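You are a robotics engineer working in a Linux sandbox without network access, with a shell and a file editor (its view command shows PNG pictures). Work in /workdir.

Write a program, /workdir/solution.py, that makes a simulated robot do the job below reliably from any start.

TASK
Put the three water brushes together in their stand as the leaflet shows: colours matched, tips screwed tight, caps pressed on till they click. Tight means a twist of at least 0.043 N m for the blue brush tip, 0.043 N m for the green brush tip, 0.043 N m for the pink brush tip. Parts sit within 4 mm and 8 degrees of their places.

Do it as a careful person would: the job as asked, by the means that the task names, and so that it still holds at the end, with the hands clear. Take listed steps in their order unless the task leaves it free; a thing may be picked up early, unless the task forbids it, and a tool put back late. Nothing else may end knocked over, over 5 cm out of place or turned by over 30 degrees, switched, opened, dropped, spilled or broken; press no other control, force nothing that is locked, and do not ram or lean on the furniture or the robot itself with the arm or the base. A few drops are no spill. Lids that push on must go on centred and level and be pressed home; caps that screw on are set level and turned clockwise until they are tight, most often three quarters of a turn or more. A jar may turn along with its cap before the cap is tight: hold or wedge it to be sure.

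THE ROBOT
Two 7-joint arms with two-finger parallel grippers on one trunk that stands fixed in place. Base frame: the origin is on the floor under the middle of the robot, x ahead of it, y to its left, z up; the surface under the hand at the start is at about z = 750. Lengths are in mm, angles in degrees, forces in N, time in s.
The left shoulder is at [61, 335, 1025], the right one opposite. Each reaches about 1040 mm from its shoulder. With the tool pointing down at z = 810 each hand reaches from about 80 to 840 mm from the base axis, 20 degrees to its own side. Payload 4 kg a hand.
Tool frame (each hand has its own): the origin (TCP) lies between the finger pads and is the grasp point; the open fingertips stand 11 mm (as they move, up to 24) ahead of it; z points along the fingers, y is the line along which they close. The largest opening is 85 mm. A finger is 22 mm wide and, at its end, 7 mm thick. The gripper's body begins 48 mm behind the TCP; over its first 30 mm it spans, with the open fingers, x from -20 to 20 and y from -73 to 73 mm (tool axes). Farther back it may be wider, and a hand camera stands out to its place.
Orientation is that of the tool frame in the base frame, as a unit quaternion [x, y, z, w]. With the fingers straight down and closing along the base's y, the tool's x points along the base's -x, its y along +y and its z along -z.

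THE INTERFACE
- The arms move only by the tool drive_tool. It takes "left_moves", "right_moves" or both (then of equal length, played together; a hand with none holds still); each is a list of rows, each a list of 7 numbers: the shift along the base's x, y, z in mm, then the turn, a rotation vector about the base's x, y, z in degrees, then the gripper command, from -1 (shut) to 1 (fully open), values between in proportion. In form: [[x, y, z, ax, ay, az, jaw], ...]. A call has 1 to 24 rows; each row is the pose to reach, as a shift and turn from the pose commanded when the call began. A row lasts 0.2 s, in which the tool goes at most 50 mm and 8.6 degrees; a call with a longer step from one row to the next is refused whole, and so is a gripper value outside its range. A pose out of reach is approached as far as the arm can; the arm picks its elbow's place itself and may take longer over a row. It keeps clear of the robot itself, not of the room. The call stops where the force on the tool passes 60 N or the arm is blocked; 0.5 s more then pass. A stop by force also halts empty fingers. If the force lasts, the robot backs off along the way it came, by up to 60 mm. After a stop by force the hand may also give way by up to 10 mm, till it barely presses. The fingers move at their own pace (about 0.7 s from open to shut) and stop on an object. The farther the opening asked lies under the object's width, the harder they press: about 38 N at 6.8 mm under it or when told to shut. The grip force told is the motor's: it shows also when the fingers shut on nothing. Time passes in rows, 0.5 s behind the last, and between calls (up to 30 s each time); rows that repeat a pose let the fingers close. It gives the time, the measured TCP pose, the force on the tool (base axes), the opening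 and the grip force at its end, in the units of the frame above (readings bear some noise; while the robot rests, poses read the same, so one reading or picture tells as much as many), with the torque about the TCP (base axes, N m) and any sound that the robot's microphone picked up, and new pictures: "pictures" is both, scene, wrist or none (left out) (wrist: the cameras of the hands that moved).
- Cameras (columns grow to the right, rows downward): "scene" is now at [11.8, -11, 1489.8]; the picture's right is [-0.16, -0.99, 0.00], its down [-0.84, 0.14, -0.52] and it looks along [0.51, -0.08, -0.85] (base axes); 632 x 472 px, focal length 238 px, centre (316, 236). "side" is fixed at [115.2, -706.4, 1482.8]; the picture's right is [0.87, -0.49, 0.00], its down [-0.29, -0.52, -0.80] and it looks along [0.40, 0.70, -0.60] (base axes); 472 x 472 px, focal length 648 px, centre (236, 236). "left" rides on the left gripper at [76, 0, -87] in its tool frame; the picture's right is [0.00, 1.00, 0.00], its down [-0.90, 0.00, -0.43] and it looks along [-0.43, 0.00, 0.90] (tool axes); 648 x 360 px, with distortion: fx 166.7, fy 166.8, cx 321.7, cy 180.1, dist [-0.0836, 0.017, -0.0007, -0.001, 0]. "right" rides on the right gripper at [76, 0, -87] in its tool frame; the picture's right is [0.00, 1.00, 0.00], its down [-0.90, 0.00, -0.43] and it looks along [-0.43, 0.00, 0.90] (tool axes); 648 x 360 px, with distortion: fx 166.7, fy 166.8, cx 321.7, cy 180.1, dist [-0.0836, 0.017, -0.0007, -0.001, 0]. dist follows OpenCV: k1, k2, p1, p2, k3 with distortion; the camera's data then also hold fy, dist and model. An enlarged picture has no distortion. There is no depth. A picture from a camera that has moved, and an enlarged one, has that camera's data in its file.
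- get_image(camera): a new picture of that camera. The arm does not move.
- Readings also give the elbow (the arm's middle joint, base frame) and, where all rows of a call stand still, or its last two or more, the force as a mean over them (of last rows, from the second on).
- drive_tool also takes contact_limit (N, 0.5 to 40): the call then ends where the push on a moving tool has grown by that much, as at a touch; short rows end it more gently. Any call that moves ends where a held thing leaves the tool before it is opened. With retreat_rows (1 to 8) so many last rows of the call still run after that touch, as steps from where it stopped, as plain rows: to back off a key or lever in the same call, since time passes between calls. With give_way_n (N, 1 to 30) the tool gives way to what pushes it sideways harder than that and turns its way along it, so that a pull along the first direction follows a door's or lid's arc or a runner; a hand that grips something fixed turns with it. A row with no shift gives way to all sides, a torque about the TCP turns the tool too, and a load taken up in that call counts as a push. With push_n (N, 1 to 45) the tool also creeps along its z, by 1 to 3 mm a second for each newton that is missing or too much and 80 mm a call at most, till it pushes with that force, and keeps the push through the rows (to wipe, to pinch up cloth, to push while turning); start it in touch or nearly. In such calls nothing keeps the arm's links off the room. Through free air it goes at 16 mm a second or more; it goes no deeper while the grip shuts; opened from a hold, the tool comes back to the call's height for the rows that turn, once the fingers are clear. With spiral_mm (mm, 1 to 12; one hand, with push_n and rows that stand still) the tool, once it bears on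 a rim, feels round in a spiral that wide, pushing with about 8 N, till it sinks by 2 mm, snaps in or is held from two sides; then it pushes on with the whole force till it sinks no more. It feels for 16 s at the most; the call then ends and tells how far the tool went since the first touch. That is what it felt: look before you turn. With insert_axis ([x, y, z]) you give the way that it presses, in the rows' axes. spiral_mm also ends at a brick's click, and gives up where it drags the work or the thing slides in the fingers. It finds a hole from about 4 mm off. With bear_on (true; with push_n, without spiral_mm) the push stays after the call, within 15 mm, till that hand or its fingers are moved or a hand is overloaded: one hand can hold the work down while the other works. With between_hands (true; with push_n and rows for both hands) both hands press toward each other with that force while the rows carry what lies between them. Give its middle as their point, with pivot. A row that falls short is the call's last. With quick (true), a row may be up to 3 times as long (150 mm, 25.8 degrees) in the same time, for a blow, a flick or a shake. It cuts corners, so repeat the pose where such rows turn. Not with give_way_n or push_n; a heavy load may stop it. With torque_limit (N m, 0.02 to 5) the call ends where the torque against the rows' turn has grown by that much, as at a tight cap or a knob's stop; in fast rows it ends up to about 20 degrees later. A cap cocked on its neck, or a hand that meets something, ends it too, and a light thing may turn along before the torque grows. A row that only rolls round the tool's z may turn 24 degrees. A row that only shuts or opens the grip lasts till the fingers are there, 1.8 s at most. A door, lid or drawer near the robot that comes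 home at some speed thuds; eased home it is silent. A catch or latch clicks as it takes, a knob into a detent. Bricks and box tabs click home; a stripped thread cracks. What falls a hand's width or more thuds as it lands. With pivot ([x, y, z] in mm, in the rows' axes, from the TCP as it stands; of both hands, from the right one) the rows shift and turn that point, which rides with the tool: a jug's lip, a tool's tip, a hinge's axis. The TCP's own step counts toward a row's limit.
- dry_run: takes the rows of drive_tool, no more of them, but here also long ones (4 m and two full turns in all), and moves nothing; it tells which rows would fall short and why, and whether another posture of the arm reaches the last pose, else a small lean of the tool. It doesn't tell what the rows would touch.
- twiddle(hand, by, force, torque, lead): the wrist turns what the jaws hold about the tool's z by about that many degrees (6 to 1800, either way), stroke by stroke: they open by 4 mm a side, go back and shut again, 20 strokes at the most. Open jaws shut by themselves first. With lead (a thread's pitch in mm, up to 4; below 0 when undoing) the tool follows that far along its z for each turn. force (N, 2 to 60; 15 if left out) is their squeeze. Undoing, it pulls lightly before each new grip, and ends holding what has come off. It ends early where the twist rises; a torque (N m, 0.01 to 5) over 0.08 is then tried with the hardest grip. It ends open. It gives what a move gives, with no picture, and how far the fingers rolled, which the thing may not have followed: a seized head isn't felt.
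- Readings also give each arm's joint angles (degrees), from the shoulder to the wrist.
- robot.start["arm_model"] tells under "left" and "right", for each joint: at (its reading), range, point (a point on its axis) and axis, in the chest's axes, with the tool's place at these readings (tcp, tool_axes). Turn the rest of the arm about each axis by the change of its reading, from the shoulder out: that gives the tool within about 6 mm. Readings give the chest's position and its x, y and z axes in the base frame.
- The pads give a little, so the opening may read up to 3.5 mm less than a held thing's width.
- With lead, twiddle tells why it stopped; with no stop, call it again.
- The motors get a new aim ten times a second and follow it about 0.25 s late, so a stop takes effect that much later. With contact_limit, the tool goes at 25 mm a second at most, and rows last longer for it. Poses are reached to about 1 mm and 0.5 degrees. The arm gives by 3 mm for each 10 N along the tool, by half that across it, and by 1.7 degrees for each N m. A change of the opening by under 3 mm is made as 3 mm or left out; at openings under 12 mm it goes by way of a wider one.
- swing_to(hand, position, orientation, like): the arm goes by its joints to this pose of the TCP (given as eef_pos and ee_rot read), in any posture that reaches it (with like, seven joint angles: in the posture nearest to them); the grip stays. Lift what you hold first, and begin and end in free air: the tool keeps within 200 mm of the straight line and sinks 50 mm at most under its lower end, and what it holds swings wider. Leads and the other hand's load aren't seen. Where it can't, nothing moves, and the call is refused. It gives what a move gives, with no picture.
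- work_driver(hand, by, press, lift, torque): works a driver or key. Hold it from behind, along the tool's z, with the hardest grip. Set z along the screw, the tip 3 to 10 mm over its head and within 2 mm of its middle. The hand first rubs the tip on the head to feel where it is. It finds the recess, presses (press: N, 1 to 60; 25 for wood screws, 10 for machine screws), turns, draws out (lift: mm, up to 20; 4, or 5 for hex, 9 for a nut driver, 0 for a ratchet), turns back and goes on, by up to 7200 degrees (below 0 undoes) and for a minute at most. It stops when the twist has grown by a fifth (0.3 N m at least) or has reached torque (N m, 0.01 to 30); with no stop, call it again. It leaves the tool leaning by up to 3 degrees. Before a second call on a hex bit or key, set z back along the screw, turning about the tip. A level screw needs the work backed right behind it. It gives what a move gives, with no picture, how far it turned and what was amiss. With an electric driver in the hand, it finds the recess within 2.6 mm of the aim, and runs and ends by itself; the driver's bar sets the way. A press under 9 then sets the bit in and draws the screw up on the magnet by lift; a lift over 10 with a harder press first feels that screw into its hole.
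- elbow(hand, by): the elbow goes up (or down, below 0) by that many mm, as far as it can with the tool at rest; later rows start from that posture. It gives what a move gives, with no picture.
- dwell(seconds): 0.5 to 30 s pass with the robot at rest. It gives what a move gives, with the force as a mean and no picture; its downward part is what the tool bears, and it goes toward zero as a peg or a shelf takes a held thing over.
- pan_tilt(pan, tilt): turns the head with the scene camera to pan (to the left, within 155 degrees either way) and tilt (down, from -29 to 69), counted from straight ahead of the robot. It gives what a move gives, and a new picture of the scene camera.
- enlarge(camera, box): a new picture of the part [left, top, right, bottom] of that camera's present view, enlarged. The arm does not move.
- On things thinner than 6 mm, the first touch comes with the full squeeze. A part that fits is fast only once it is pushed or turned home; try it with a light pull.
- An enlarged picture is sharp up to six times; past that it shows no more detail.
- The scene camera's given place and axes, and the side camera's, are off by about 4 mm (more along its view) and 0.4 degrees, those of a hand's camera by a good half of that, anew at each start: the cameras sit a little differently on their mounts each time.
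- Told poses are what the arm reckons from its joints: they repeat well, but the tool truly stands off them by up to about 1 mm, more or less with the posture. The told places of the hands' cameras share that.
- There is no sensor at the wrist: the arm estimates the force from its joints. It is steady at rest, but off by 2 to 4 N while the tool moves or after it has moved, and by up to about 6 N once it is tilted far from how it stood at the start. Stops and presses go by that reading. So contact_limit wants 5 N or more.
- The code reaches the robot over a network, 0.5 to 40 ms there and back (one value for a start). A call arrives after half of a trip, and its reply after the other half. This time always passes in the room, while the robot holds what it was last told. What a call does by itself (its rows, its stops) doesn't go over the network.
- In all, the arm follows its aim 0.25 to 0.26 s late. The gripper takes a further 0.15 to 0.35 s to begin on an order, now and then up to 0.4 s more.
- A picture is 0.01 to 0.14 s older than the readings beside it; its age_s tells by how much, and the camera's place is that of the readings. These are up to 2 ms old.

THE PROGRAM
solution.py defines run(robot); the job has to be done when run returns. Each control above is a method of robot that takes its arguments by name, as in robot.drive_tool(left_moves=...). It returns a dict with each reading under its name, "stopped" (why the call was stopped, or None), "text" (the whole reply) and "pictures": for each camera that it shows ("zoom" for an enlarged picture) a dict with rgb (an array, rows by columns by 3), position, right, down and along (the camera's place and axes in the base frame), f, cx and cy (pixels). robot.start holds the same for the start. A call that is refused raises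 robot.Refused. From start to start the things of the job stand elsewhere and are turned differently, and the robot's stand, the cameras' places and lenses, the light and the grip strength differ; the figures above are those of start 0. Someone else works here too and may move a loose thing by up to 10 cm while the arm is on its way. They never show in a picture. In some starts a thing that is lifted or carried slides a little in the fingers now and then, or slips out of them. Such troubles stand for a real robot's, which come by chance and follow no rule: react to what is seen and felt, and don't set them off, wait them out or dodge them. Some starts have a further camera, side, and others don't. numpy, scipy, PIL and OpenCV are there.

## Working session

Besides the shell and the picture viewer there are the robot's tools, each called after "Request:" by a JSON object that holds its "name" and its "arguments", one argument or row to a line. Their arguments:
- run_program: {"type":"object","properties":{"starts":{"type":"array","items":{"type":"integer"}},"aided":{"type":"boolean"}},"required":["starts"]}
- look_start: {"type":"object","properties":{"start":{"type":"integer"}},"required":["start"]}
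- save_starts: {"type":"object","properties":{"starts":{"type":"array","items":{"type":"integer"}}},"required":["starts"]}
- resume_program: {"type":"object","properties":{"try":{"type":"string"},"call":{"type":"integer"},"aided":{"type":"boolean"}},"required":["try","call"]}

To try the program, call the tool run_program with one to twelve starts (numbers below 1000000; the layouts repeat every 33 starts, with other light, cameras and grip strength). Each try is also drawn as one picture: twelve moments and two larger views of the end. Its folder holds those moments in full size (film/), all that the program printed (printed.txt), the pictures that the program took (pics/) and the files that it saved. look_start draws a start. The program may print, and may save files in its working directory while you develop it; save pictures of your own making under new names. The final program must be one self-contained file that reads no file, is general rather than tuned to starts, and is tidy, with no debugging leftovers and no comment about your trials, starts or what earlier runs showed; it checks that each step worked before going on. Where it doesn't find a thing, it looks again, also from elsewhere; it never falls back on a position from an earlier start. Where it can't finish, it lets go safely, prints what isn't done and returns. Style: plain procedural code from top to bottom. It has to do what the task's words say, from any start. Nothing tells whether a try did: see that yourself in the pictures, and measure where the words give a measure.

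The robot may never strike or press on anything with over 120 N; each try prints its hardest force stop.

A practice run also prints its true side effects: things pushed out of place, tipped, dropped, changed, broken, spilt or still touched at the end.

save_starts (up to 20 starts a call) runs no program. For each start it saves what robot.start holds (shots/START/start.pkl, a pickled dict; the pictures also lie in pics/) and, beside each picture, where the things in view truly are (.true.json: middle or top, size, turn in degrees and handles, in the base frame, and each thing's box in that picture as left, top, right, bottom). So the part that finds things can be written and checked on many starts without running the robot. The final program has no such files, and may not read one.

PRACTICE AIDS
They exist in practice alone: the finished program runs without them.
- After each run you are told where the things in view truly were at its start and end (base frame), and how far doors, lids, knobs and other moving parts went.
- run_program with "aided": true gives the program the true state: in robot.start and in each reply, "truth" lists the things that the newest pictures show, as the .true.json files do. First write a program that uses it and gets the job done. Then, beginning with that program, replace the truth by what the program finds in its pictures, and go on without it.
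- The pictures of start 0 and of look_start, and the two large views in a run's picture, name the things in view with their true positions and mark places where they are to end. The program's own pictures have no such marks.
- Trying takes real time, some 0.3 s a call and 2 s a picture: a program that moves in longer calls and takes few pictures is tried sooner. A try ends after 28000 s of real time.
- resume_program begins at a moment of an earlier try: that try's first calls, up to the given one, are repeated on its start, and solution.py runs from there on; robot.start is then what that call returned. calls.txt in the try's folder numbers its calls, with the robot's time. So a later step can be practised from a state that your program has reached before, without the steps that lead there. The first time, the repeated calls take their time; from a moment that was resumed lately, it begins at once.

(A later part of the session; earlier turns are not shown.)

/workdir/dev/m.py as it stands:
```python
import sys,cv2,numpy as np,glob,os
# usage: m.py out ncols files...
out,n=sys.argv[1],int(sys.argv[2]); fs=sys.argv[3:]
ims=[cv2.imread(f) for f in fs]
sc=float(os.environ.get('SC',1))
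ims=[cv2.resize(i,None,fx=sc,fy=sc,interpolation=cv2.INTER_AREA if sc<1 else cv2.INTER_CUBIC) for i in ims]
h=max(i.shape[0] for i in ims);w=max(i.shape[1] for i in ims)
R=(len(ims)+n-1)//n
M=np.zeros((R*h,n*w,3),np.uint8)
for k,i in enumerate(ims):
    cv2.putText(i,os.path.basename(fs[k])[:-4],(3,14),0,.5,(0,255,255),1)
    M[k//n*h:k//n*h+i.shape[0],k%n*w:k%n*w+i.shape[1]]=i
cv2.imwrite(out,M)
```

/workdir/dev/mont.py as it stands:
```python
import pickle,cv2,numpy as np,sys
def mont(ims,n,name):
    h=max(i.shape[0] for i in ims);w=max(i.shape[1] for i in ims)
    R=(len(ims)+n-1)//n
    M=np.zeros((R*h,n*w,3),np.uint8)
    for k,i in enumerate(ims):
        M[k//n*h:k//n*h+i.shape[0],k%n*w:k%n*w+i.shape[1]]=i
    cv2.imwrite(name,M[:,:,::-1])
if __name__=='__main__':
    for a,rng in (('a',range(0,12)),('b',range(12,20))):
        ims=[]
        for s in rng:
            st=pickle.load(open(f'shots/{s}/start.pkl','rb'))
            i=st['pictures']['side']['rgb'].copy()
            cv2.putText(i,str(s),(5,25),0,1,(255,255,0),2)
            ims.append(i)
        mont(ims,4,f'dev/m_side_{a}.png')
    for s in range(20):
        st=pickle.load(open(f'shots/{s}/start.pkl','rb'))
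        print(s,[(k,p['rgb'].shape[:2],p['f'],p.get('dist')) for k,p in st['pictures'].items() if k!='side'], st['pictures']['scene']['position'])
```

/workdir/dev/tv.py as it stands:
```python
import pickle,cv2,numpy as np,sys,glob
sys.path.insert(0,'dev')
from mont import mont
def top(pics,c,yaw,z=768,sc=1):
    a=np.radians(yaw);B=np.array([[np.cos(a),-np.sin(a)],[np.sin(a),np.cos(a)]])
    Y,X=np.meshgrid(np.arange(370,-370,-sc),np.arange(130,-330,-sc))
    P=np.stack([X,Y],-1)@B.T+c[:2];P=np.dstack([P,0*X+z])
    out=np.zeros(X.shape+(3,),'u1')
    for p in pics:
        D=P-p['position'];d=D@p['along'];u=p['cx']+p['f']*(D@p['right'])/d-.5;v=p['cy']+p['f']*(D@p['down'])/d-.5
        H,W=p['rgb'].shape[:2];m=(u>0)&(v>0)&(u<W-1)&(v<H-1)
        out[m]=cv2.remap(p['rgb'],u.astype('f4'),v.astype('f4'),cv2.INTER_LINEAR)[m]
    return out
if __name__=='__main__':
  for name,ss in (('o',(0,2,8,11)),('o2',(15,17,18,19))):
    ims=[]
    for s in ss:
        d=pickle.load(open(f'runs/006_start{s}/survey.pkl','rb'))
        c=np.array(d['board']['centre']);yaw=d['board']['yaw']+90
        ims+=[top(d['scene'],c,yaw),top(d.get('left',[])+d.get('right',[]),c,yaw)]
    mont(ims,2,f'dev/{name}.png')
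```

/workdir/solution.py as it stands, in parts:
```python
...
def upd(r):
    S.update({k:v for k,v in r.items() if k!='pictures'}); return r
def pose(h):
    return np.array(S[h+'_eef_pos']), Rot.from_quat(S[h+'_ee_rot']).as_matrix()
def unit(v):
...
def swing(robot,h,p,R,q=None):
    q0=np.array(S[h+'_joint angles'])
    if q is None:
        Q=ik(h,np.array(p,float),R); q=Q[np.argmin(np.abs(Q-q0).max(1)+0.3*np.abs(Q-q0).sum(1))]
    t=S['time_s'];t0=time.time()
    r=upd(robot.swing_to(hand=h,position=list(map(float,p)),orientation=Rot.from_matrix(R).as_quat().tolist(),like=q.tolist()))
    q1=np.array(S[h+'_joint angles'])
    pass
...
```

```bash
cd /workdir; grep -v '^\(left\|right\|chest\|head\|time\)' runs/007_start0/printed.txt | cut -c1-420| head -30; tail -3 runs/007_start0/calls.txt; python3 dev/m.py dev/o.png 3 $(ls runs/007_start0/pics/*.png | grep -v 000_)
```

```text
grip 30 30.0 0.0 [0.7, -1.4, -0.1] [445.  -25.9 870.7] None
go right [444.55 -42.07 799.88] err [-0.65  0.17  0.12] [0.2  0.22 0.09] F [-0.3, 0.5, 0.8] w 30.0 t 11.9
STOP time_s: 13.5
stopped in row 6 (right hand): the force on the tool changed by as much as was asked; the commanded pose now lies on the row's line, as far along as the tool got
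go right [444.74 -26.   770.72] err [  0.06 -10.2   18.98] [ 0.02 -0.06 -0.1 ] F [0.3, -1.2, 2.0] w 30.4 t 13.5
go right [444.8 -36.2 792.2] err [-0.2 -0.4 -0.6] [ 0.02  0.1  -0.04] F [0.1, -0.2, 0.6] w 30.0 t 14.2
grip 12 16.0 17.6 [0.5, 0.1, 1.4] [444.5 -36.5 791.7] None
go right [444.6 -36.6 891.6] err [-0.7  0.   0.2] [-0.18 -0.08  0.23] F [-1.5, -0.6, -0.9] w 16.0 t 16.5
Traceback (most recent call last):
  File "solution.py", line 137, in run
    barrel(robot,'right',[445,-5,770],89.3,(520,0))
    ~~~~~~^^^^^^^^^^^^^^^^^^^^^^^^^^^^^^^^^^^^^^^^^
  File "solution.py", line 127, in barrel
    swing(robot,h,p+[0,0,40],R)
    ~~~~~^^^^^^^^^^^^^^^^^^^^^^
  File "solution.py", line 96, in swing
    r=upd(robot.swing_to(hand=h,position=list(map(float,p)),orientation=Rot.from_matrix(R).as_quat().tolist(),like=q.tolist()))
          ~~~~~~~~~~~~~~^^^^^^^^^^^^^^^^^^^^^^^^^^^^^^^^^^^^^^^^^^^^^^^^^^^^^^^^^^^^^^^^^^^^^^^^^^^^^^^^^^^^^^^^^^^^^^^^^^^^^^
Refused: it found no way there; nothing moved
6 14.2 s drive_tool
7 15.3 s drive_tool
8 16.5 s drive_toolTraceback (most recent call last):
  File "/workdir/dev/m.py", line 7, in <module>
    h=max(i.shape[0] for i in ims);w=max(i.shape[1] for i in ims)
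ValueError: max() iterable argument is empty
```

View /workdir/dev/o.png

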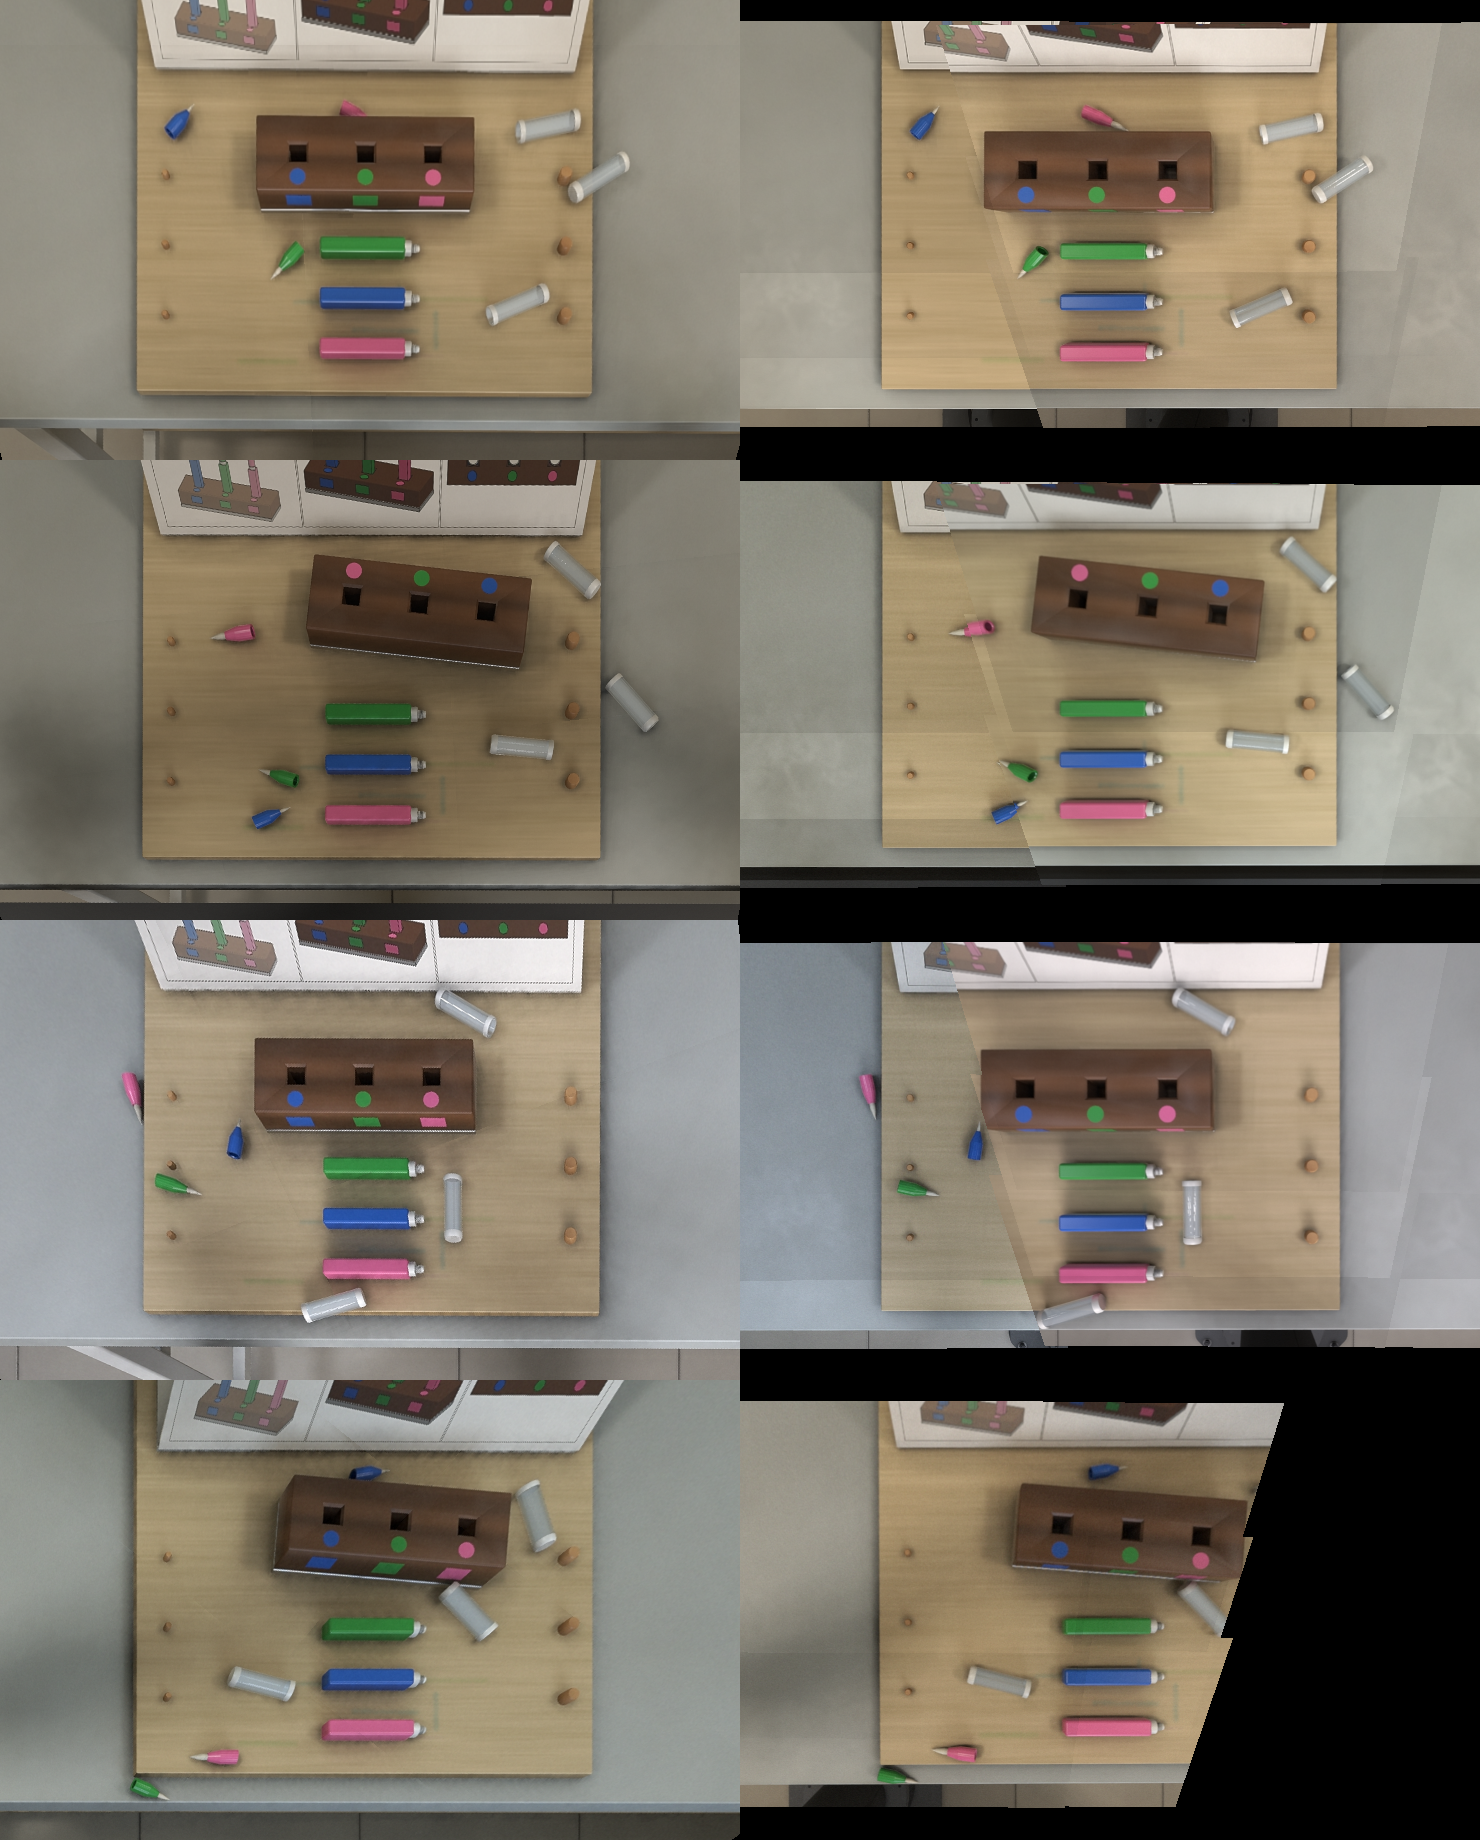

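```bash
cd /workdir
cat > dev/src/10_head.py <<'EOF'
"""Puts three water brushes together in their stand: barrels, then tips, then caps.

Lengths are in mm, angles in degrees, places in the base frame unless a name says otherwise.
A part's own frame has its origin in its lower end and its z toward its upper end.
"""
import cv2
import numpy as np
from scipy import ndimage
from scipy.spatial.transform import Rotation

HANDS = ("left", "right")
OTHER = {"left": "right", "right": "left"}
SIDE = {"left": 1, "right": -1}
COLOURS = ("blue", "green", "pink")
EX, EY, UP = np.eye(3)

# The gripper.
FULL_OPENING = 85.2
FINGER_END = 24.4
HAND_CAMERA = np.array([76.0, 0.0, -87.0])


class Setback(Exception):
    """A step did not work; the message says what was seen or felt."""


# ---------------------------------------------------------------- geometry

def unit(v):
    v = np.asarray(v, float)
    return v / np.linalg.norm(v, axis=-1, keepdims=True)


def norm(v):
    return np.linalg.norm(v, axis=-1)


def heading(degrees):
    a = np.radians(degrees)
    return np.stack([np.cos(a), np.sin(a), 0.0 * a], -1)


def bearing(v):
    return np.degrees(np.arctan2(v[..., 1], v[..., 0]))


def angle_between(a, b):
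    return np.degrees(np.arccos(np.clip(np.sum(unit(a) * unit(b), -1), -1, 1)))


def turn(axis, degrees):
    """Rotation matrices about one axis."""
    x, y, z = unit(axis)
    k = np.array([[0, -z, y], [z, 0, -x], [-y, x, 0]])
    a = np.radians(np.asarray(degrees, float))[..., None, None]
    return np.eye(3) + np.sin(a) * k + (1 - np.cos(a)) * (k @ k)


def rotvec(R):
    return Rotation.from_matrix(R).as_rotvec(degrees=True)


def from_rotvec(v):
    return Rotation.from_rotvec(v, degrees=True).as_matrix()


def frame(z, x):
    """Axes with the given z, and x as near to the given one as can be."""
    z = unit(z)
    x = unit(x - z * np.sum(x * z, -1, keepdims=True))
    return np.stack([x, np.cross(z, x), z], -1)


def upright(axis):
    """The least rotation that makes this axis point up."""
    k = np.cross(axis, UP)
    return turn(k, angle_between(axis, UP)) if norm(k) > 1e-9 else np.eye(3)


def box(p, R, half):
    return {"p": np.asarray(p, float), "R": R, "half": np.asarray(half, float)}


def rod(p, R, radius, low, high):
    """A cylinder round the z of frame (p, R), from height low to height high."""
    return box(p + R[:, 2] * (low + high) / 2, R, [radius, (high - low) / 2])


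def distance(points, solid):
    """Signed distance of points from a box or a rod."""
    d = np.abs((points - solid["p"]) @ solid["R"])
    if len(solid["half"]) == 2:
        d = np.stack([np.hypot(d[..., 0], d[..., 1]), d[..., 2]], -1)
    d = d - solid["half"]
    return norm(np.maximum(d, 0)) + np.minimum(d.max(-1), 0)


def clearance(centres, radii, solids):
    """Least gap between each set of balls and the solids."""
    gap = np.full(centres.shape[:-2], 999.0)
    for solid in solids:
        gap = np.minimum(gap, (distance(centres, solid) - radii).min(-1))
    return gap
EOF
cat > dev/src/20_arms.py <<'EOF'


# ---------------------------------------------------------------- the arms' kinematics

def learn_arm(start, hand):
    """The arm's joints and tool as they stand with all joint angles at zero."""
    model = start["arm_model"][hand]
    points = np.array(list(model["point"]) + [model["tcp"]], float)
    axes = np.array(model["axis"], float)
    tool = np.array(model["tool_axes"], float).T
    for i in range(7):
        R = turn(axes[i], -model["at"][i])
        points[i + 1:] = (points[i + 1:] - points[i]) @ R.T + points[i]
        axes[i + 1:] = axes[i + 1:] @ R.T
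        tool = R @ tool
    return {"points": points + start["chest position"], "axes": np.round(axes), "tool": np.round(tool),
            "range": np.array(model["range"], float)}


def chain(arm, q):
    """For rows of joint angles: the joints' places (the last is the TCP), their axes, the tool's axes."""
    q = np.atleast_2d(q)
    R = np.broadcast_to(np.eye(3), (len(q), 3, 3))
    places, axes = [np.broadcast_to(arm["points"][0], (len(q), 3))], []
    for i in range(7):
        axes.append(R @ arm["axes"][i])
        R = R @ turn(arm["axes"][i], q[:, i])
        places.append(places[-1] + R @ (arm["points"][i + 1] - arm["points"][i]))
    return np.stack(places, 1), np.stack(axes, 1), R @ arm["tool"]


def follow(arm, q, p, R, steps=5):
    """Moves postures by the least joint motion till the tool is at (p, R); also tells which get there."""
    q = np.array(np.atleast_2d(q), float)
    for _ in range(steps):
        places, axes, tool = chain(arm, q)
        miss = np.c_[(p - places[:, 7]) / 300, np.radians(rotvec(R @ tool.transpose(0, 2, 1)))]
        J = np.concatenate([np.cross(axes, places[:, 7:] - places[:, :7]) / 300, axes], 2)
        step = J @ np.linalg.solve(J.transpose(0, 2, 1) @ J + 1e-4 * np.eye(6), miss[..., None])
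        q += np.degrees(np.clip(step[..., 0], -0.4, 0.4))
    return q, (norm(miss) < 0.004) & (joint_room(arm, q) > 2)


def joint_room(arm, q):
    """Degrees that the joint nearest to its end has left."""
    return np.minimum(q - arm["range"][:, 0], arm["range"][:, 1] - q).min(-1)


def postures(arm, p, R, swivels=(-55, -35, -17, 0, 17, 35, 55)):
    """Elbow-up postures for many tool poses: (which pose, joint angles)."""
    p, R = np.reshape(p, (-1, 3)), np.reshape(R, (-1, 3, 3))
    heights = arm["points"][[1, 3, 5, 7], 2]
    upper, fore, hand = np.diff(heights)
    wrist = p - hand * R[:, :, 2] - np.r_[arm["points"][0, :2], heights[0]]
    which = np.repeat(np.flatnonzero((norm(wrist) < upper + fore - 4) & (norm(wrist) > 250)), len(swivels))
    swivel = np.radians(np.resize(swivels, len(which)))[:, None]
    wrist, span = wrist[which], norm(wrist[which])[:, None]
    axes = frame(wrist, UP + 0.01 * EX)
    along = (upper ** 2 - fore ** 2 + span ** 2) / (2 * span)
    out = np.cos(swivel) * axes[:, :, 0] + np.sin(swivel) * axes[:, :, 1]
    elbow = along * axes[:, :, 2] + np.sqrt(upper ** 2 - along ** 2) * out
    found = []
    for shoulder in (1, -1):
        q1, q2 = bearing(shoulder * elbow), shoulder * angle_between(elbow, UP)
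        R2 = turn(UP, q1) @ turn(EY, q2)
        forearm = np.einsum("nji,nj->ni", R2, wrist - elbow)
        q3, q4 = bearing(forearm), angle_between(forearm, UP)
        rest = (R2 @ turn(UP, q3) @ turn(EY, q4)).transpose(0, 2, 1) @ R[which] @ arm["tool"].T
        for bend in (1, -1):
            q5, q6 = bearing(bend * rest[:, :, 2]), bend * angle_between(rest[:, :, 2], UP)
            q7 = bearing(bend * rest[:, 2] * [-1, 1, 1])
            found.append(np.c_[q1, q2, q3, q4, q5, q6, q7] * arm["axes"].sum(1))
    which, q = np.tile(which, 4), np.concatenate(found)
    keep = joint_room(arm, q) > 4
    if not keep.any():
        return which[keep], q[keep]
    which = which[keep]
    q, reached = follow(arm, q[keep], p[which], R[which], 4)
    return which[reached], q[reached]


def awkwardness(arm, q):
    """Cost of postures near a joint's end, with a straight wrist or elbow, or with the elbow swung low."""
    q = np.atleast_2d(q)
    return (4 * np.maximum(22 - joint_room(arm, q), 0) + 3 * np.maximum(25 - np.abs(q[:, 5]), 0)
            + 2 * np.maximum(35 - q[:, 3], 0) + 0.5 * np.maximum(np.abs(q[:, 1]) - 55, 0)
            + 1.5 * np.maximum(12 - np.abs(q[:, 1]), 0) + 0.15 * np.abs(q[:, 0]) + 0.1 * np.abs(q[:, 4]))


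def joint_travel(q0, q1):
    d = np.abs(q1 - q0) * [1.3, 1.3, 1.2, 1.2, 1.0, 1.0, 0.8]
    return 0.6 * d.max(-1) + 0.4 * norm(d)


# ---------------------------------------------------------------- the robot's outline

def finger_end(opening):
    """How far the fingertips stand ahead of the TCP."""
    return FINGER_END - 57 + np.sqrt(57 ** 2 - (opening / 2 - 6.4) ** 2)


def hand_balls(opening, fine=False):
    """Balls (x, y, z, radius; tool frame) that cover the hand; fine ones follow the fingers closely."""
    y, z = opening / 2, finger_end(opening)
    if fine:
        finger = [(x, y + 3.5, z - back, 3.5) for x in (-8, -3, 3, 8) for back in (3.2, 8, 14, 20, 27, 34)]
        finger += [(x, y + 9.5 + 0.3 * back, z - 9.5 - back, 3.5) for x in (-4.5, 4.5) for back in (0, 5, 10, 16, 22)]
        finger += [(x, y + out, z - back, 9) for x in (-5, 5) for out, back in ((8, 42), (18, 42), (27, 47))]
        finger += [(x, 0.6 * y + 37, z - 64, 12) for x in (-3, 3)] + [(x, 14, -62, 15) for x in (-6, 6)]
    else:
        finger = [(0, y + 4, z - 10, 13), (0, y + 7, z - 27, 14), (0, y + 19, z - 47, 19), (0, 0.6 * y + 35, z - 66, 18),
                  (0, 16, -68, 25)]
    finger = np.array(finger + [(0, 0.25 * y + 50, z - 90, 16), (0, 22, -85, 24), (58, 28, -151, 28)], float)
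    body = [(0, 0, -back, 42) for back in (122, 150, 185, 220, 255)]
    body += [(-42, 0, -92, 19), (-42, 0, -110, 19), (80, 0, -97, 22), (52, 0, -113, 13), (58, 0, -151, 28)]
    return np.concatenate([finger, finger * [1, -1, 1, 1], body])


def arm_balls(arm, q, tool_balls):
    """Centres and radii of balls that cover the arm and what is fixed to its tool."""
    places, _, R = chain(arm, q)
    links = [places[:, 1] + t * (places[:, 3] - places[:, 1]) for t in np.linspace(0.3, 1, 5)]
    links += [places[:, 3] + t * (places[:, 5] - places[:, 3]) for t in np.linspace(0.2, 1, 5)]
    tool = places[:, 7:] + tool_balls[:, :3] @ R.transpose(0, 2, 1)
    return np.concatenate([np.stack(links, 1), tool], 1), np.r_[[56] * 5, [50] * 4, 58, tool_balls[:, 3]]


def ball_gap(centres, radii, other_centres, other_radii):
    """Least gap between each set of balls and one other set."""
    square = (centres ** 2).sum(-1)[..., None] + (other_centres ** 2).sum(-1) - 2 * centres @ other_centres.T
    return (np.sqrt(np.maximum(square, 0)) - radii[:, None] - other_radii).min((-1, -2))


def trunk_solids(job):
    """The mast, the head and the arms' feet."""
    solids = [rod(np.array([-40.0, 0, 0]), np.eye(3), 45, 700, 1450), rod(np.zeros(3), np.eye(3), 110, 1420, 1580)]
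    for hand in HANDS:
        shoulder = job["arm"][hand]["points"][1]
        solids.append(rod(shoulder, np.eye(3), 55, -300, 50))
    return solids


def tool_balls(job, hand):
    """The hand as it is now, with what it holds."""
    balls = hand_balls(job["now"][hand + "_width"])
    part = job["held"].get(hand)
    if part is not None:
        heights = np.linspace(6, length(part) - 6, 5)[:, None]
        balls = np.r_[balls, np.c_[part["grip_p"] + heights * part["grip_R"][:, 2], np.full(5, 11.0)]]
    return balls


def other_arm_balls(job, hand):
    other = OTHER[hand]
    centres, radii = arm_balls(job["arm"][other], joints(job, other), tool_balls(job, other))
    return centres[0], radii


def free_room(job, hand, q, balls, others=None):
    """Least gap of postures to the room, the trunk and (unless others is False) the other arm."""
    centres, radii = arm_balls(job["arm"][hand], q, balls)
    gap = np.minimum(clearance(centres[:, 9:], radii[9:], room_solids(job)),
                     clearance(centres[:, 4:], radii[4:], trunk_solids(job)) - 15)
    gap = np.minimum(gap, (centres[:, :9, 2] - radii[:9]).min(1) - job["table_z"] - 60)
    if job["board"] is not None:
        gap = np.minimum(gap, clearance(centres[:, :9], radii[:9], [leaflet_solid(job)]))
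    if others is not False:
        gap = np.minimum(gap, ball_gap(centres, radii, *(others or other_arm_balls(job, hand))) - 20)
    return gap
EOF
cat > dev/src/30_move.py <<'EOF'


# ---------------------------------------------------------------- moving

def note(job, reply):
    """Keeps the newest readings."""
    job["now"].update({name: value for name, value in reply.items() if name != "pictures"})
    return reply


def joints(job, hand):
    return np.array(job["now"][hand + "_joint angles"], float)


def tool_pose(job, hand):
    now = job["now"]
    return np.array(now[hand + "_eef_pos"], float), Rotation.from_quat(now[hand + "_ee_rot"]).as_matrix()


def jaw_for(opening):
    return float(np.clip(2 * opening / FULL_OPENING - 1, -1, 1))


def set_jaw(job, hand, opening):
    """Drives the fingers to an opening and returns the opening that they reach."""
    job["jaw"][hand] = jaw_for(opening)
    note(job, job["robot"].drive_tool(**{hand + "_moves": [[0, 0, 0, 0, 0, 0, job["jaw"][hand]]]}))
    return job["now"][hand + "_width"]


def drive(job, hand, p, R=None, step=25.0, rest=0, **options):
    """Moves the tool in a straight line, by step mm a row; returns the last reply."""
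    p0, R0 = job["aim"][hand]
    R = R0 if R is None else R
    shift, swing = p - p0, rotvec(R @ R0.T)
    count = int(max(norm(shift) / step, norm(swing) / 6)) + 1
    calls = -(-count // (24 - rest))
    count = -(-count // calls)
    shares = np.minimum(np.arange(1, count + rest + 1), count)[:, None] / (count * calls)
    rows = np.c_[shares * shift, shares * swing, np.full(len(shares), job["jaw"][hand])].tolist()
    for call in range(calls):
        reply = note(job, job["robot"].drive_tool(**{hand + "_moves": rows}, **options))
        if reply["stopped"]:
            break
    at, axes = tool_pose(job, hand)
    if reply["stopped"] or norm(at - p) > 6 or norm(rotvec(axes @ R.T)) > 3:
        share = (at - p0) @ shift / max(shift @ shift, 1e-6)
        on_line = p0 + share * shift, from_rotvec(np.clip(share, 0, 1) * swing) @ R0
        close = norm(at - on_line[0]) < 2.5 and norm(rotvec(axes @ on_line[1].T)) < 1.5
        job["aim"][hand] = on_line if close else (at, axes)
    else:
        job["aim"][hand] = p, R
    return reply


def shift_tool(job, hand, shift, **options):
    return drive(job, hand, job["aim"][hand][0] + shift, **options)


def between(q0, q1, count):
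    return q0[..., None, :] + np.linspace(0, 1, count)[:, None] * (q1 - q0)[..., None, :]


def find_way(job, hand, goal, margin=18.0):
    """Postures that lead to the goal through free air, keeping the tool near its straight line."""
    arm, start, balls = job["arm"][hand], joints(job, hand), tool_balls(job, hand)
    ends = chain(arm, [start, goal])[0][:, 7]
    end_gaps = np.minimum(free_room(job, hand, [start, goal], balls) - 1.5, margin)
    straight_weight = 1.0 if job["held"].get(hand) is not None else 0.25
    random = np.random.default_rng(len(job["now"]["text"]) + int(job["now"]["time_s"] * 10))
    for tries, spread, stops in ((1, 0, 1), (120, 14, 2), (250, 28, 2), (400, 45, 3)):
        ways = np.repeat(between(start, goal, stops + 2)[None], tries, 0)
        ways[:, 1:-1] += spread * (random.normal(size=(tries, 1, 7)) + 0.5 * random.normal(size=(tries, stops, 7)))
        if spread:
            pulled = ways[:tries * 2 // 3, 1:-1]
            wanted = between(ends[0], ends[1], stops + 2)[1:-1] + random.uniform(0, 5 * spread, (len(pulled), 1, 1)) * UP
            pulled[:] = bring_tcp(arm, pulled.reshape(-1, 7), wanted.reshape(-1, 3)).reshape(pulled.shape)
        ways = ways[(joint_room(arm, ways[:, 1:-1]) > 2).all(1)]
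        path = between(ways[:, :-1], ways[:, 1:], 6).reshape(len(ways), -1, 7)
        tcp = chain(arm, path.reshape(-1, 7))[0][:, 7].reshape(len(ways), -1, 3)
        detour = norm(np.diff(tcp, axis=1)).sum(1) - norm(ends[1] - ends[0])
        cost = joint_travel(ways[:, :-1], ways[:, 1:]).sum(1) + straight_weight * detour
        if not spread and straight_weight * detour.max(initial=0) > 90:
            continue
        for way in ways[np.argsort(cost)[:150]]:
            path = np.concatenate([between(a, b, int(joint_travel(a, b) / 1.5) + 2) for a, b in zip(way, way[1:])])
            needed = np.minimum(margin, np.minimum(end_gaps[0] + 0.8 * joint_travel(path, start),
                                                   end_gaps[1] + 0.8 * joint_travel(path, goal)))
            if all((free_room(job, hand, path[::n], balls) >= needed[::n]).all() for n in (7, 1)):
                return way if spread else way[[0, -1]]
    raise Setback("no free way for the %s arm" % hand)


def bring_tcp(arm, q, p):
    """Moves postures till the TCP is at p, however the tool points."""
    for _ in range(6):
        places, axes, _ = chain(arm, q)
        J = np.cross(axes, places[:, 7:] - places[:, :7])
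        step = J @ np.linalg.solve(J.transpose(0, 2, 1) @ J + 400 * np.eye(3), (p - places[:, 7])[..., None])
        q = q + np.degrees(np.clip(step[..., 0], -0.3, 0.3))
    return q


def swing_through(job, hand, way):
    """Goes by the joints along the postures, in legs that bulge little."""
    arm = job["arm"][hand]
    for q0, q1 in zip(way, way[1:]):
        tcp = chain(arm, between(q0, q1, 9))[0][:, 7]
        bulge = max(norm(tcp - between(tcp[0], tcp[-1], 9)).max() / 80, (tcp[[0, -1], 2].min() - tcp[:, 2].min()) / 25)
        legs = int(max(np.sqrt(bulge), np.abs(q1 - q0).max() / 150)) + 1
        for q in between(q0, q1, legs + 1)[1:]:
            places, _, R = chain(arm, q)
            try:
                reply = note(job, job["robot"].swing_to(
                    hand=hand, position=places[0, 7].tolist(), like=q.tolist(),
                    orientation=Rotation.from_matrix(R[0]).as_quat().tolist()))
            except job["robot"].Refused:
                return False
            job["aim"][hand] = tool_pose(job, hand) if reply["stopped"] else (places[0, 7], R[0])
            if reply["stopped"]:
                raise Setback("the %s arm was stopped on its way: %s" % (hand, reply["stopped"]))
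            if np.abs(joints(job, hand) - q).max() > 20:
                return False
    return True


def travel(job, hand, goal):
    """Takes the arm to a posture through free air."""
    for margin in (18.0, 26.0, 36.0):
        if joint_travel(joints(job, hand), goal) < 0.7 or swing_through(job, hand, find_way(job, hand, goal, margin)):
            return
        note(job, job["robot"].dwell(seconds=0.5))
    raise Setback("the %s arm did not take the way that was planned" % hand)


def best_posture(job, hand, p, R, extra_cost=0.0, margin=18.0):
    """The easiest free posture for any of the tool poses, and which pose it is."""
    arm = job["arm"][hand]
    which, q = postures(arm, p, R)
    extra_cost = np.broadcast_to(extra_cost, len(np.reshape(p, (-1, 3))))
    cost = extra_cost[which] + awkwardness(arm, q) + 0.4 * joint_travel(joints(job, hand), q)
    order = np.argsort(cost)
    for first in range(0, len(order), 100):
        batch = order[first:first + 100]
        free = batch[free_room(job, hand, q[batch], tool_balls(job, hand)) > margin]
        if len(free):
            return q[free[0]], which[free[0]]
    raise Setback("the %s arm can't reach a pose that is needed" % hand)


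def park(job, hand):
    """Takes the hand to its own side, out of the other's way and out of the head's view."""
    p = np.array([230.0, 560.0 * SIDE[hand], job["table_z"] + 330])
    if norm(tool_pose(job, hand)[0] - p) > 30:
        R = frame(np.tile(-UP, (8, 1)), heading(np.arange(8) * 45.0))
        travel(job, hand, best_posture(job, hand, np.tile(p, (8, 1)), R)[0])
EOF
cat > dev/src/15_things.py <<'EOF'


# ---------------------------------------------------------------- the things of the set

BOARD_WIDTH, BOARD_DEPTH, BOARD_THICKNESS = 460.0, 520.0, 12.0
LEAFLET_FOOT, LEAFLET_WIDTH, LEAFLET_LENGTH, LEAFLET_LEAN = 320.0, 420.0, 324.0, 35.0
STAND_HALF = np.array([36.0, 105.0, 18.0])
SOCKET_PITCH = 65.0
LENGTHS = {"barrel": 99.0, "cap": 61.0, "blue": 39.0, "green": 43.0, "pink": 46.0}


def length(part):
    return LENGTHS[part["colour"] if part["kind"] == "tip" else part["kind"]]


def part_solids(part):
    p, R = part["p"], part["R"]
    if part["kind"] == "barrel":
        return [box(p + 42 * R[:, 2], R, [8, 8, 42]), rod(p, R, 6.5, 84, 91), rod(p, R, 4, 91, 99)]
    if part["kind"] == "tip":
        return [rod(p, R, 6.5, 0, 20), rod(p, R, 4.5, 20, 28), rod(p, R, 2.3, 28, length(part))]
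    return [rod(p, R, 9.3, 0, length(part))]


def leaflet_solid(job):
    """The leaflet and the easel behind it."""
    board = job["board"]
    R = board["R"] @ turn(EY, LEAFLET_LEAN)
    half = np.array([75, LEAFLET_WIDTH / 2 + 3, LEAFLET_LENGTH / 2 + 3])
    return box(board["p"] + LEAFLET_FOOT * board["R"][:, 0] + R @ [half[0] - 4, 0, half[2]], R, half)


def room_solids(job, without=None):
    """Everything known to be in the way, but for what is held and the part named."""
    solids = [box([0, 0, job["table_z"] - 500], np.eye(3), [3000, 3000, 500])]
    board, stand = job["board"], job["stand"]
    if board is not None:
        half = np.array([BOARD_DEPTH, BOARD_WIDTH, BOARD_THICKNESS]) / 2
        solids += [box(board["p"] + board["R"] @ (half * [1, 0, -1]), board["R"], half), leaflet_solid(job)]
    if stand is not None:
        solids.append(box(stand["p"] - STAND_HALF[2] * UP, stand["R"], STAND_HALF))
    solids += job["pegs"]
    for part in job["parts"]:
        if part is not without and part["state"] not in ("held", "lost"):
            solids += part_solids(part)
    return solids
EOF
cat > dev/exp1.py <<'EOF'

np.set_printoptions(precision=2, suppress=True, linewidth=200)
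import pickle
def mkjob(robot):
    job=dict(robot=robot,now={},held={},table_z=750.,board=None,stand=None,pegs=[],parts=[])
    note(job,robot.start)
    st=robot.start if 'arm_model' in robot.start else pickle.load(open('/workdir/shots/0/start.pkl','rb'))
    job['arm']={h:learn_arm(st,h) for h in HANDS}
    job['aim']={h:tool_pose(job,h) for h in HANDS}
    job['jaw']={h:jaw_for(job['now'][h+'_width']-(4 if job['now'][h+'_grip_force']>5 else 0)) for h in HANDS}
    job['board']=dict(p=np.array([305.,0,762]),R=np.eye(3)); job['stand']=dict(p=np.array([520.,0,798]),R=np.eye(3))
    return job
CP=HAND_CAMERA; CA=unit([-0.43,0,0.903]); CD=unit([-0.903,0,-0.43]); CR=EY
def zoom(job,h,P,z=6):
    p,R=tool_pose(job,h); d=R.T@(np.array(P)-p)-CP
    x,y=d@CR/(d@CA),d@CD/(d@CA); r2=x*x+y*y; k=1-0.0836*r2+0.017*r2*r2
    u,v=321.7+166.7*x*k,180.1+166.8*y*k; w,hh=324/z,180/z
    return job['robot'].enlarge(camera=h,box=[int(u-w),int(v-hh),int(u-w)+int(2*w),int(v-hh)+int(2*hh)])['pictures']['zoom']
def brief(job,r,h):
    print(' | '.join(l.replace(h+'_','') for l in r['text'].split('\n') if not any(k in l for k in ('chest','head pan','elbow','joint angles','joints allow','ee_rot',OTHER[h]+'_')))[:400])
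def goto(job,h,p,R): travel(job,h,best_posture(job,h,np.array(p,float),R,margin=5)[0])
def grasp_frame(a,theta,flip=1):
    a=unit(a); up=unit(UP-a*a[2]); t=np.radians(theta)
    return frame(-np.cos(t)*up-np.sin(t)*a,flip*a)
def place_frame(az,theta,flip=1):
    hd=heading(az); t=np.radians(theta)
    return frame(np.cos(t)*hd-np.sin(t)*UP,flip*(np.sin(t)*hd+np.cos(t)*UP))
def observe(job,h,P,az,el=20,dist=220,off=8):
    d=heading(az)*np.cos(np.radians(el+off+25))-UP*np.sin(np.radians(el+off+25))
    v=heading(az)*np.cos(np.radians(el))-UP*np.sin(np.radians(el))
    R=frame(d,-UP); goto(job,h,np.array(P)-v*dist-R@CP,R)
def barrel(job,h,c,yaw,sock,theta=40,az=0,off=(0,0)):
    a=-heading(yaw); g=np.array(c)+a*12
    R=grasp_frame(a,theta); p=g-R[:,2]*14
    set_jaw(job,h,30); goto(job,h,p+[0,0,60],R)
    drive(job,h,p+UP*14,R)
    r=drive(job,h,p+[0,0,-10],R,step=2,contact_limit=6); brief(job,r,h)
    shift_tool(job,h,2.5*UP)
    p,R=tool_pose(job,h); b=R.T@(np.array(c)-a*49.5-p)
    set_jaw(job,h,12)
    job['held'][h]=dict(kind='barrel',grip_p=b,grip_R=R.T@frame(a,UP))
    shift_tool(job,h,70*UP)
    R=place_frame(az,theta); p=np.array([*sock,798])+[*off,0]-R@b
    goto(job,h,p+[0,0,40],R)
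    drive(job,h,p+[0,0,5],R)
    zoom(job,h,[*sock,810],3)
    r=drive(job,h,p+[0,0,-40],R,step=3,contact_limit=8); brief(job,r,h); print('depth',p[2]-tool_pose(job,h)[0][2])
    set_jaw(job,h,30); job['held'][h]=None
    shift_tool(job,h,-R[:,2]*50+[0,0,30])
    job['parts'].append(dict(kind='barrel',p=np.array([*sock,770.]),R=np.eye(3),state='set'))
EOF
cat dev/src/[123]*.py dev/exp1.py > solution.py; cat >> solution.py <<'EOF'
def run(robot):
    job=mkjob(robot)
    park(job,'left')
    barrel(job,'right',[445,-5,770],89.3,(520,0))
    barrel(job,'right',[395,-5,770],89.3,(520,65),off=(2,0))
    barrel(job,'right',[345,-5,770],89.3,(520,-65),off=(0,2))
    park(job,'right')
    observe(job,'left',[520,0,865],-50)
    zoom(job,'left',[520,0,850],2)
    zoom(job,'left',[520,0,865],6)
EOF
```

```text
(no output)
```

Request:
{"name": "run_program", "arguments": {
  "starts": [0]
}}

```text
start 0: the program ran to its end; ended at 112 s after 65 calls; force stops 0; side effects: none; picture: runs/008_start0/film.png
truly, at the start (base frame, mm): water brush stand middle [520.0, 0.0, 780.0], turned -90.0 degrees; blue brush barrel middle [395.0, -5.0, 770.0], turned 89.0 degrees; green brush barrel middle [445.0, -5.0, 770.0], turned 89.0 degrees; pink brush barrel middle [345.0, -5.0, 770.0], turned 89.0 degrees; blue brush tip middle [574.0, 183.0, 769.0], turned 48.0 degrees; water brush cap middle [516.0, -233.0, 771.0], turned -147.0 degrees; green brush tip middle [431.0, 80.0, 767.0], turned -176.0 degrees; water brush cap middle [567.0, -182.0, 771.0], turned 13.0 degrees; pink brush tip middle [576.0, 3.0, 767.0], turned -56.0 degrees; water brush cap middle [390.0, -152.0, 771.0], turned 24.0 degrees; water brush drawing board middle [565.0,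 0.0, 762.0], turned -90.0 degrees; leaflet middle [722.0, 0.0, 895.0], turned -90.0 degrees
truly, at the end (base frame, mm): water brush stand middle [520.0, 0.0, 780.0], turned -90.0 degrees; blue brush barrel middle [521.0, 65.0, 818.0], turned 0.0 degrees; green brush barrel middle [520.0, 1.0, 818.0], turned 0.0 degrees; pink brush barrel middle [520.0, -65.0, 818.0], turned 0.0 degrees; blue brush tip middle [574.0, 183.0, 769.0], turned 48.0 degrees; water brush cap middle [516.0, -233.0, 771.0], turned -147.0 degrees; green brush tip middle [431.0, 80.0, 767.0], turned -176.0 degrees; water brush cap middle [567.0, -182.0, 771.0], turned 13.0 degrees; pink brush tip middle [576.0, 3.0, 767.0], turned -56.0 degrees; water brush cap middle [390.0, -152.0, 771.0], turned 23.0 degrees; water brush drawing board middle [565.0, 0.0, 762.0], turned -90.0 degrees; leaflet middle [722.0, 0.0, 895.0], turned -90.0 degrees
time_s: 16.6 | eef_pos: [444.7, -25.7, 789.9] | force: [0.1, -0.1, 0.6] | torque: [0.0, -0.01, 0.09] | width: 30.0 | grip_force: 0.0 | stopped in row 6 (right hand): the force on the tool changed by as much as was asked; the commanded pose now lies on the row's line, as far along as the tool got
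time_s: 35.0 | eef_pos: [498.2, 0.4, 838.8] | force: [0.5, -0.2, -0.3] | torque: [0.03, -0.16, 0.13] | width: 16.0 | grip_force: 18.0 | stopped in row 15 (right hand): the force on the tool changed by as much as was asked; the commanded pose now lies on the row's line, as far along as the tool got
depth 29.453181786682876
time_s: 47.2 | eef_pos: [394.7, -26.7, 787.7] | force: [-0.3, -0.4, 0.6] | torque: [0.0, -0.05, 0.14] | width: 30.0 | grip_force: 0.0 | stopped in row 7 (right hand): the force on the tool changed by as much as was asked; the commanded pose now lies on the row's line, as far along as the tool got
time_s: 62.1 | eef_pos: [501.6, 64.9, 839.8] | force: [-0.4, -0.8, -0.2] | torque: [0.16, -0.3, 0.12] | width: 16.0 | grip_force: 18.1 | stopped in row 16 (right hand): the force on the tool changed by as much as was asked; the commanded pose now lies on the row's line, as far along as the tool got
depth 29.195427200643508
time_s: 74.2 | eef_pos: [344.5, -26.3, 787.5] | force: [-0.7, -0.6, 1.5] | torque: [-0.02, -0.17, 0.02] | width: 30.0 | grip_force: 0.2 | stopped in row 7 (right hand): the force on the tool changed by as much as was asked; the commanded pose now lies on the row's line, as far along as the tool got
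time_s: 92.4 | eef_pos: [500.2, -64.1, 839.6] | force: [1.3, -2.6, -0.6] | torque: [0.15, -0.36, 0.02] | width: 16.0 | grip_force: 17.6 | stopped in row 15 (right hand): the force on the tool changed by as much as was asked; the commanded pose now lies on the row's line, as far along as the tool got
depth 28.88474792557281
```

```bash
cd /workdir
tail -4 runs/008_start0/calls.txt; python3 dev/m.py dev/o.png 3 $(ls runs/008_start0/pics/*.png | grep -v 000_)
```

```text
59 108.0 s swing_to
60 111.7 s swing_to
61 111.7 s enlarge
62 111.7 s enlarge
```

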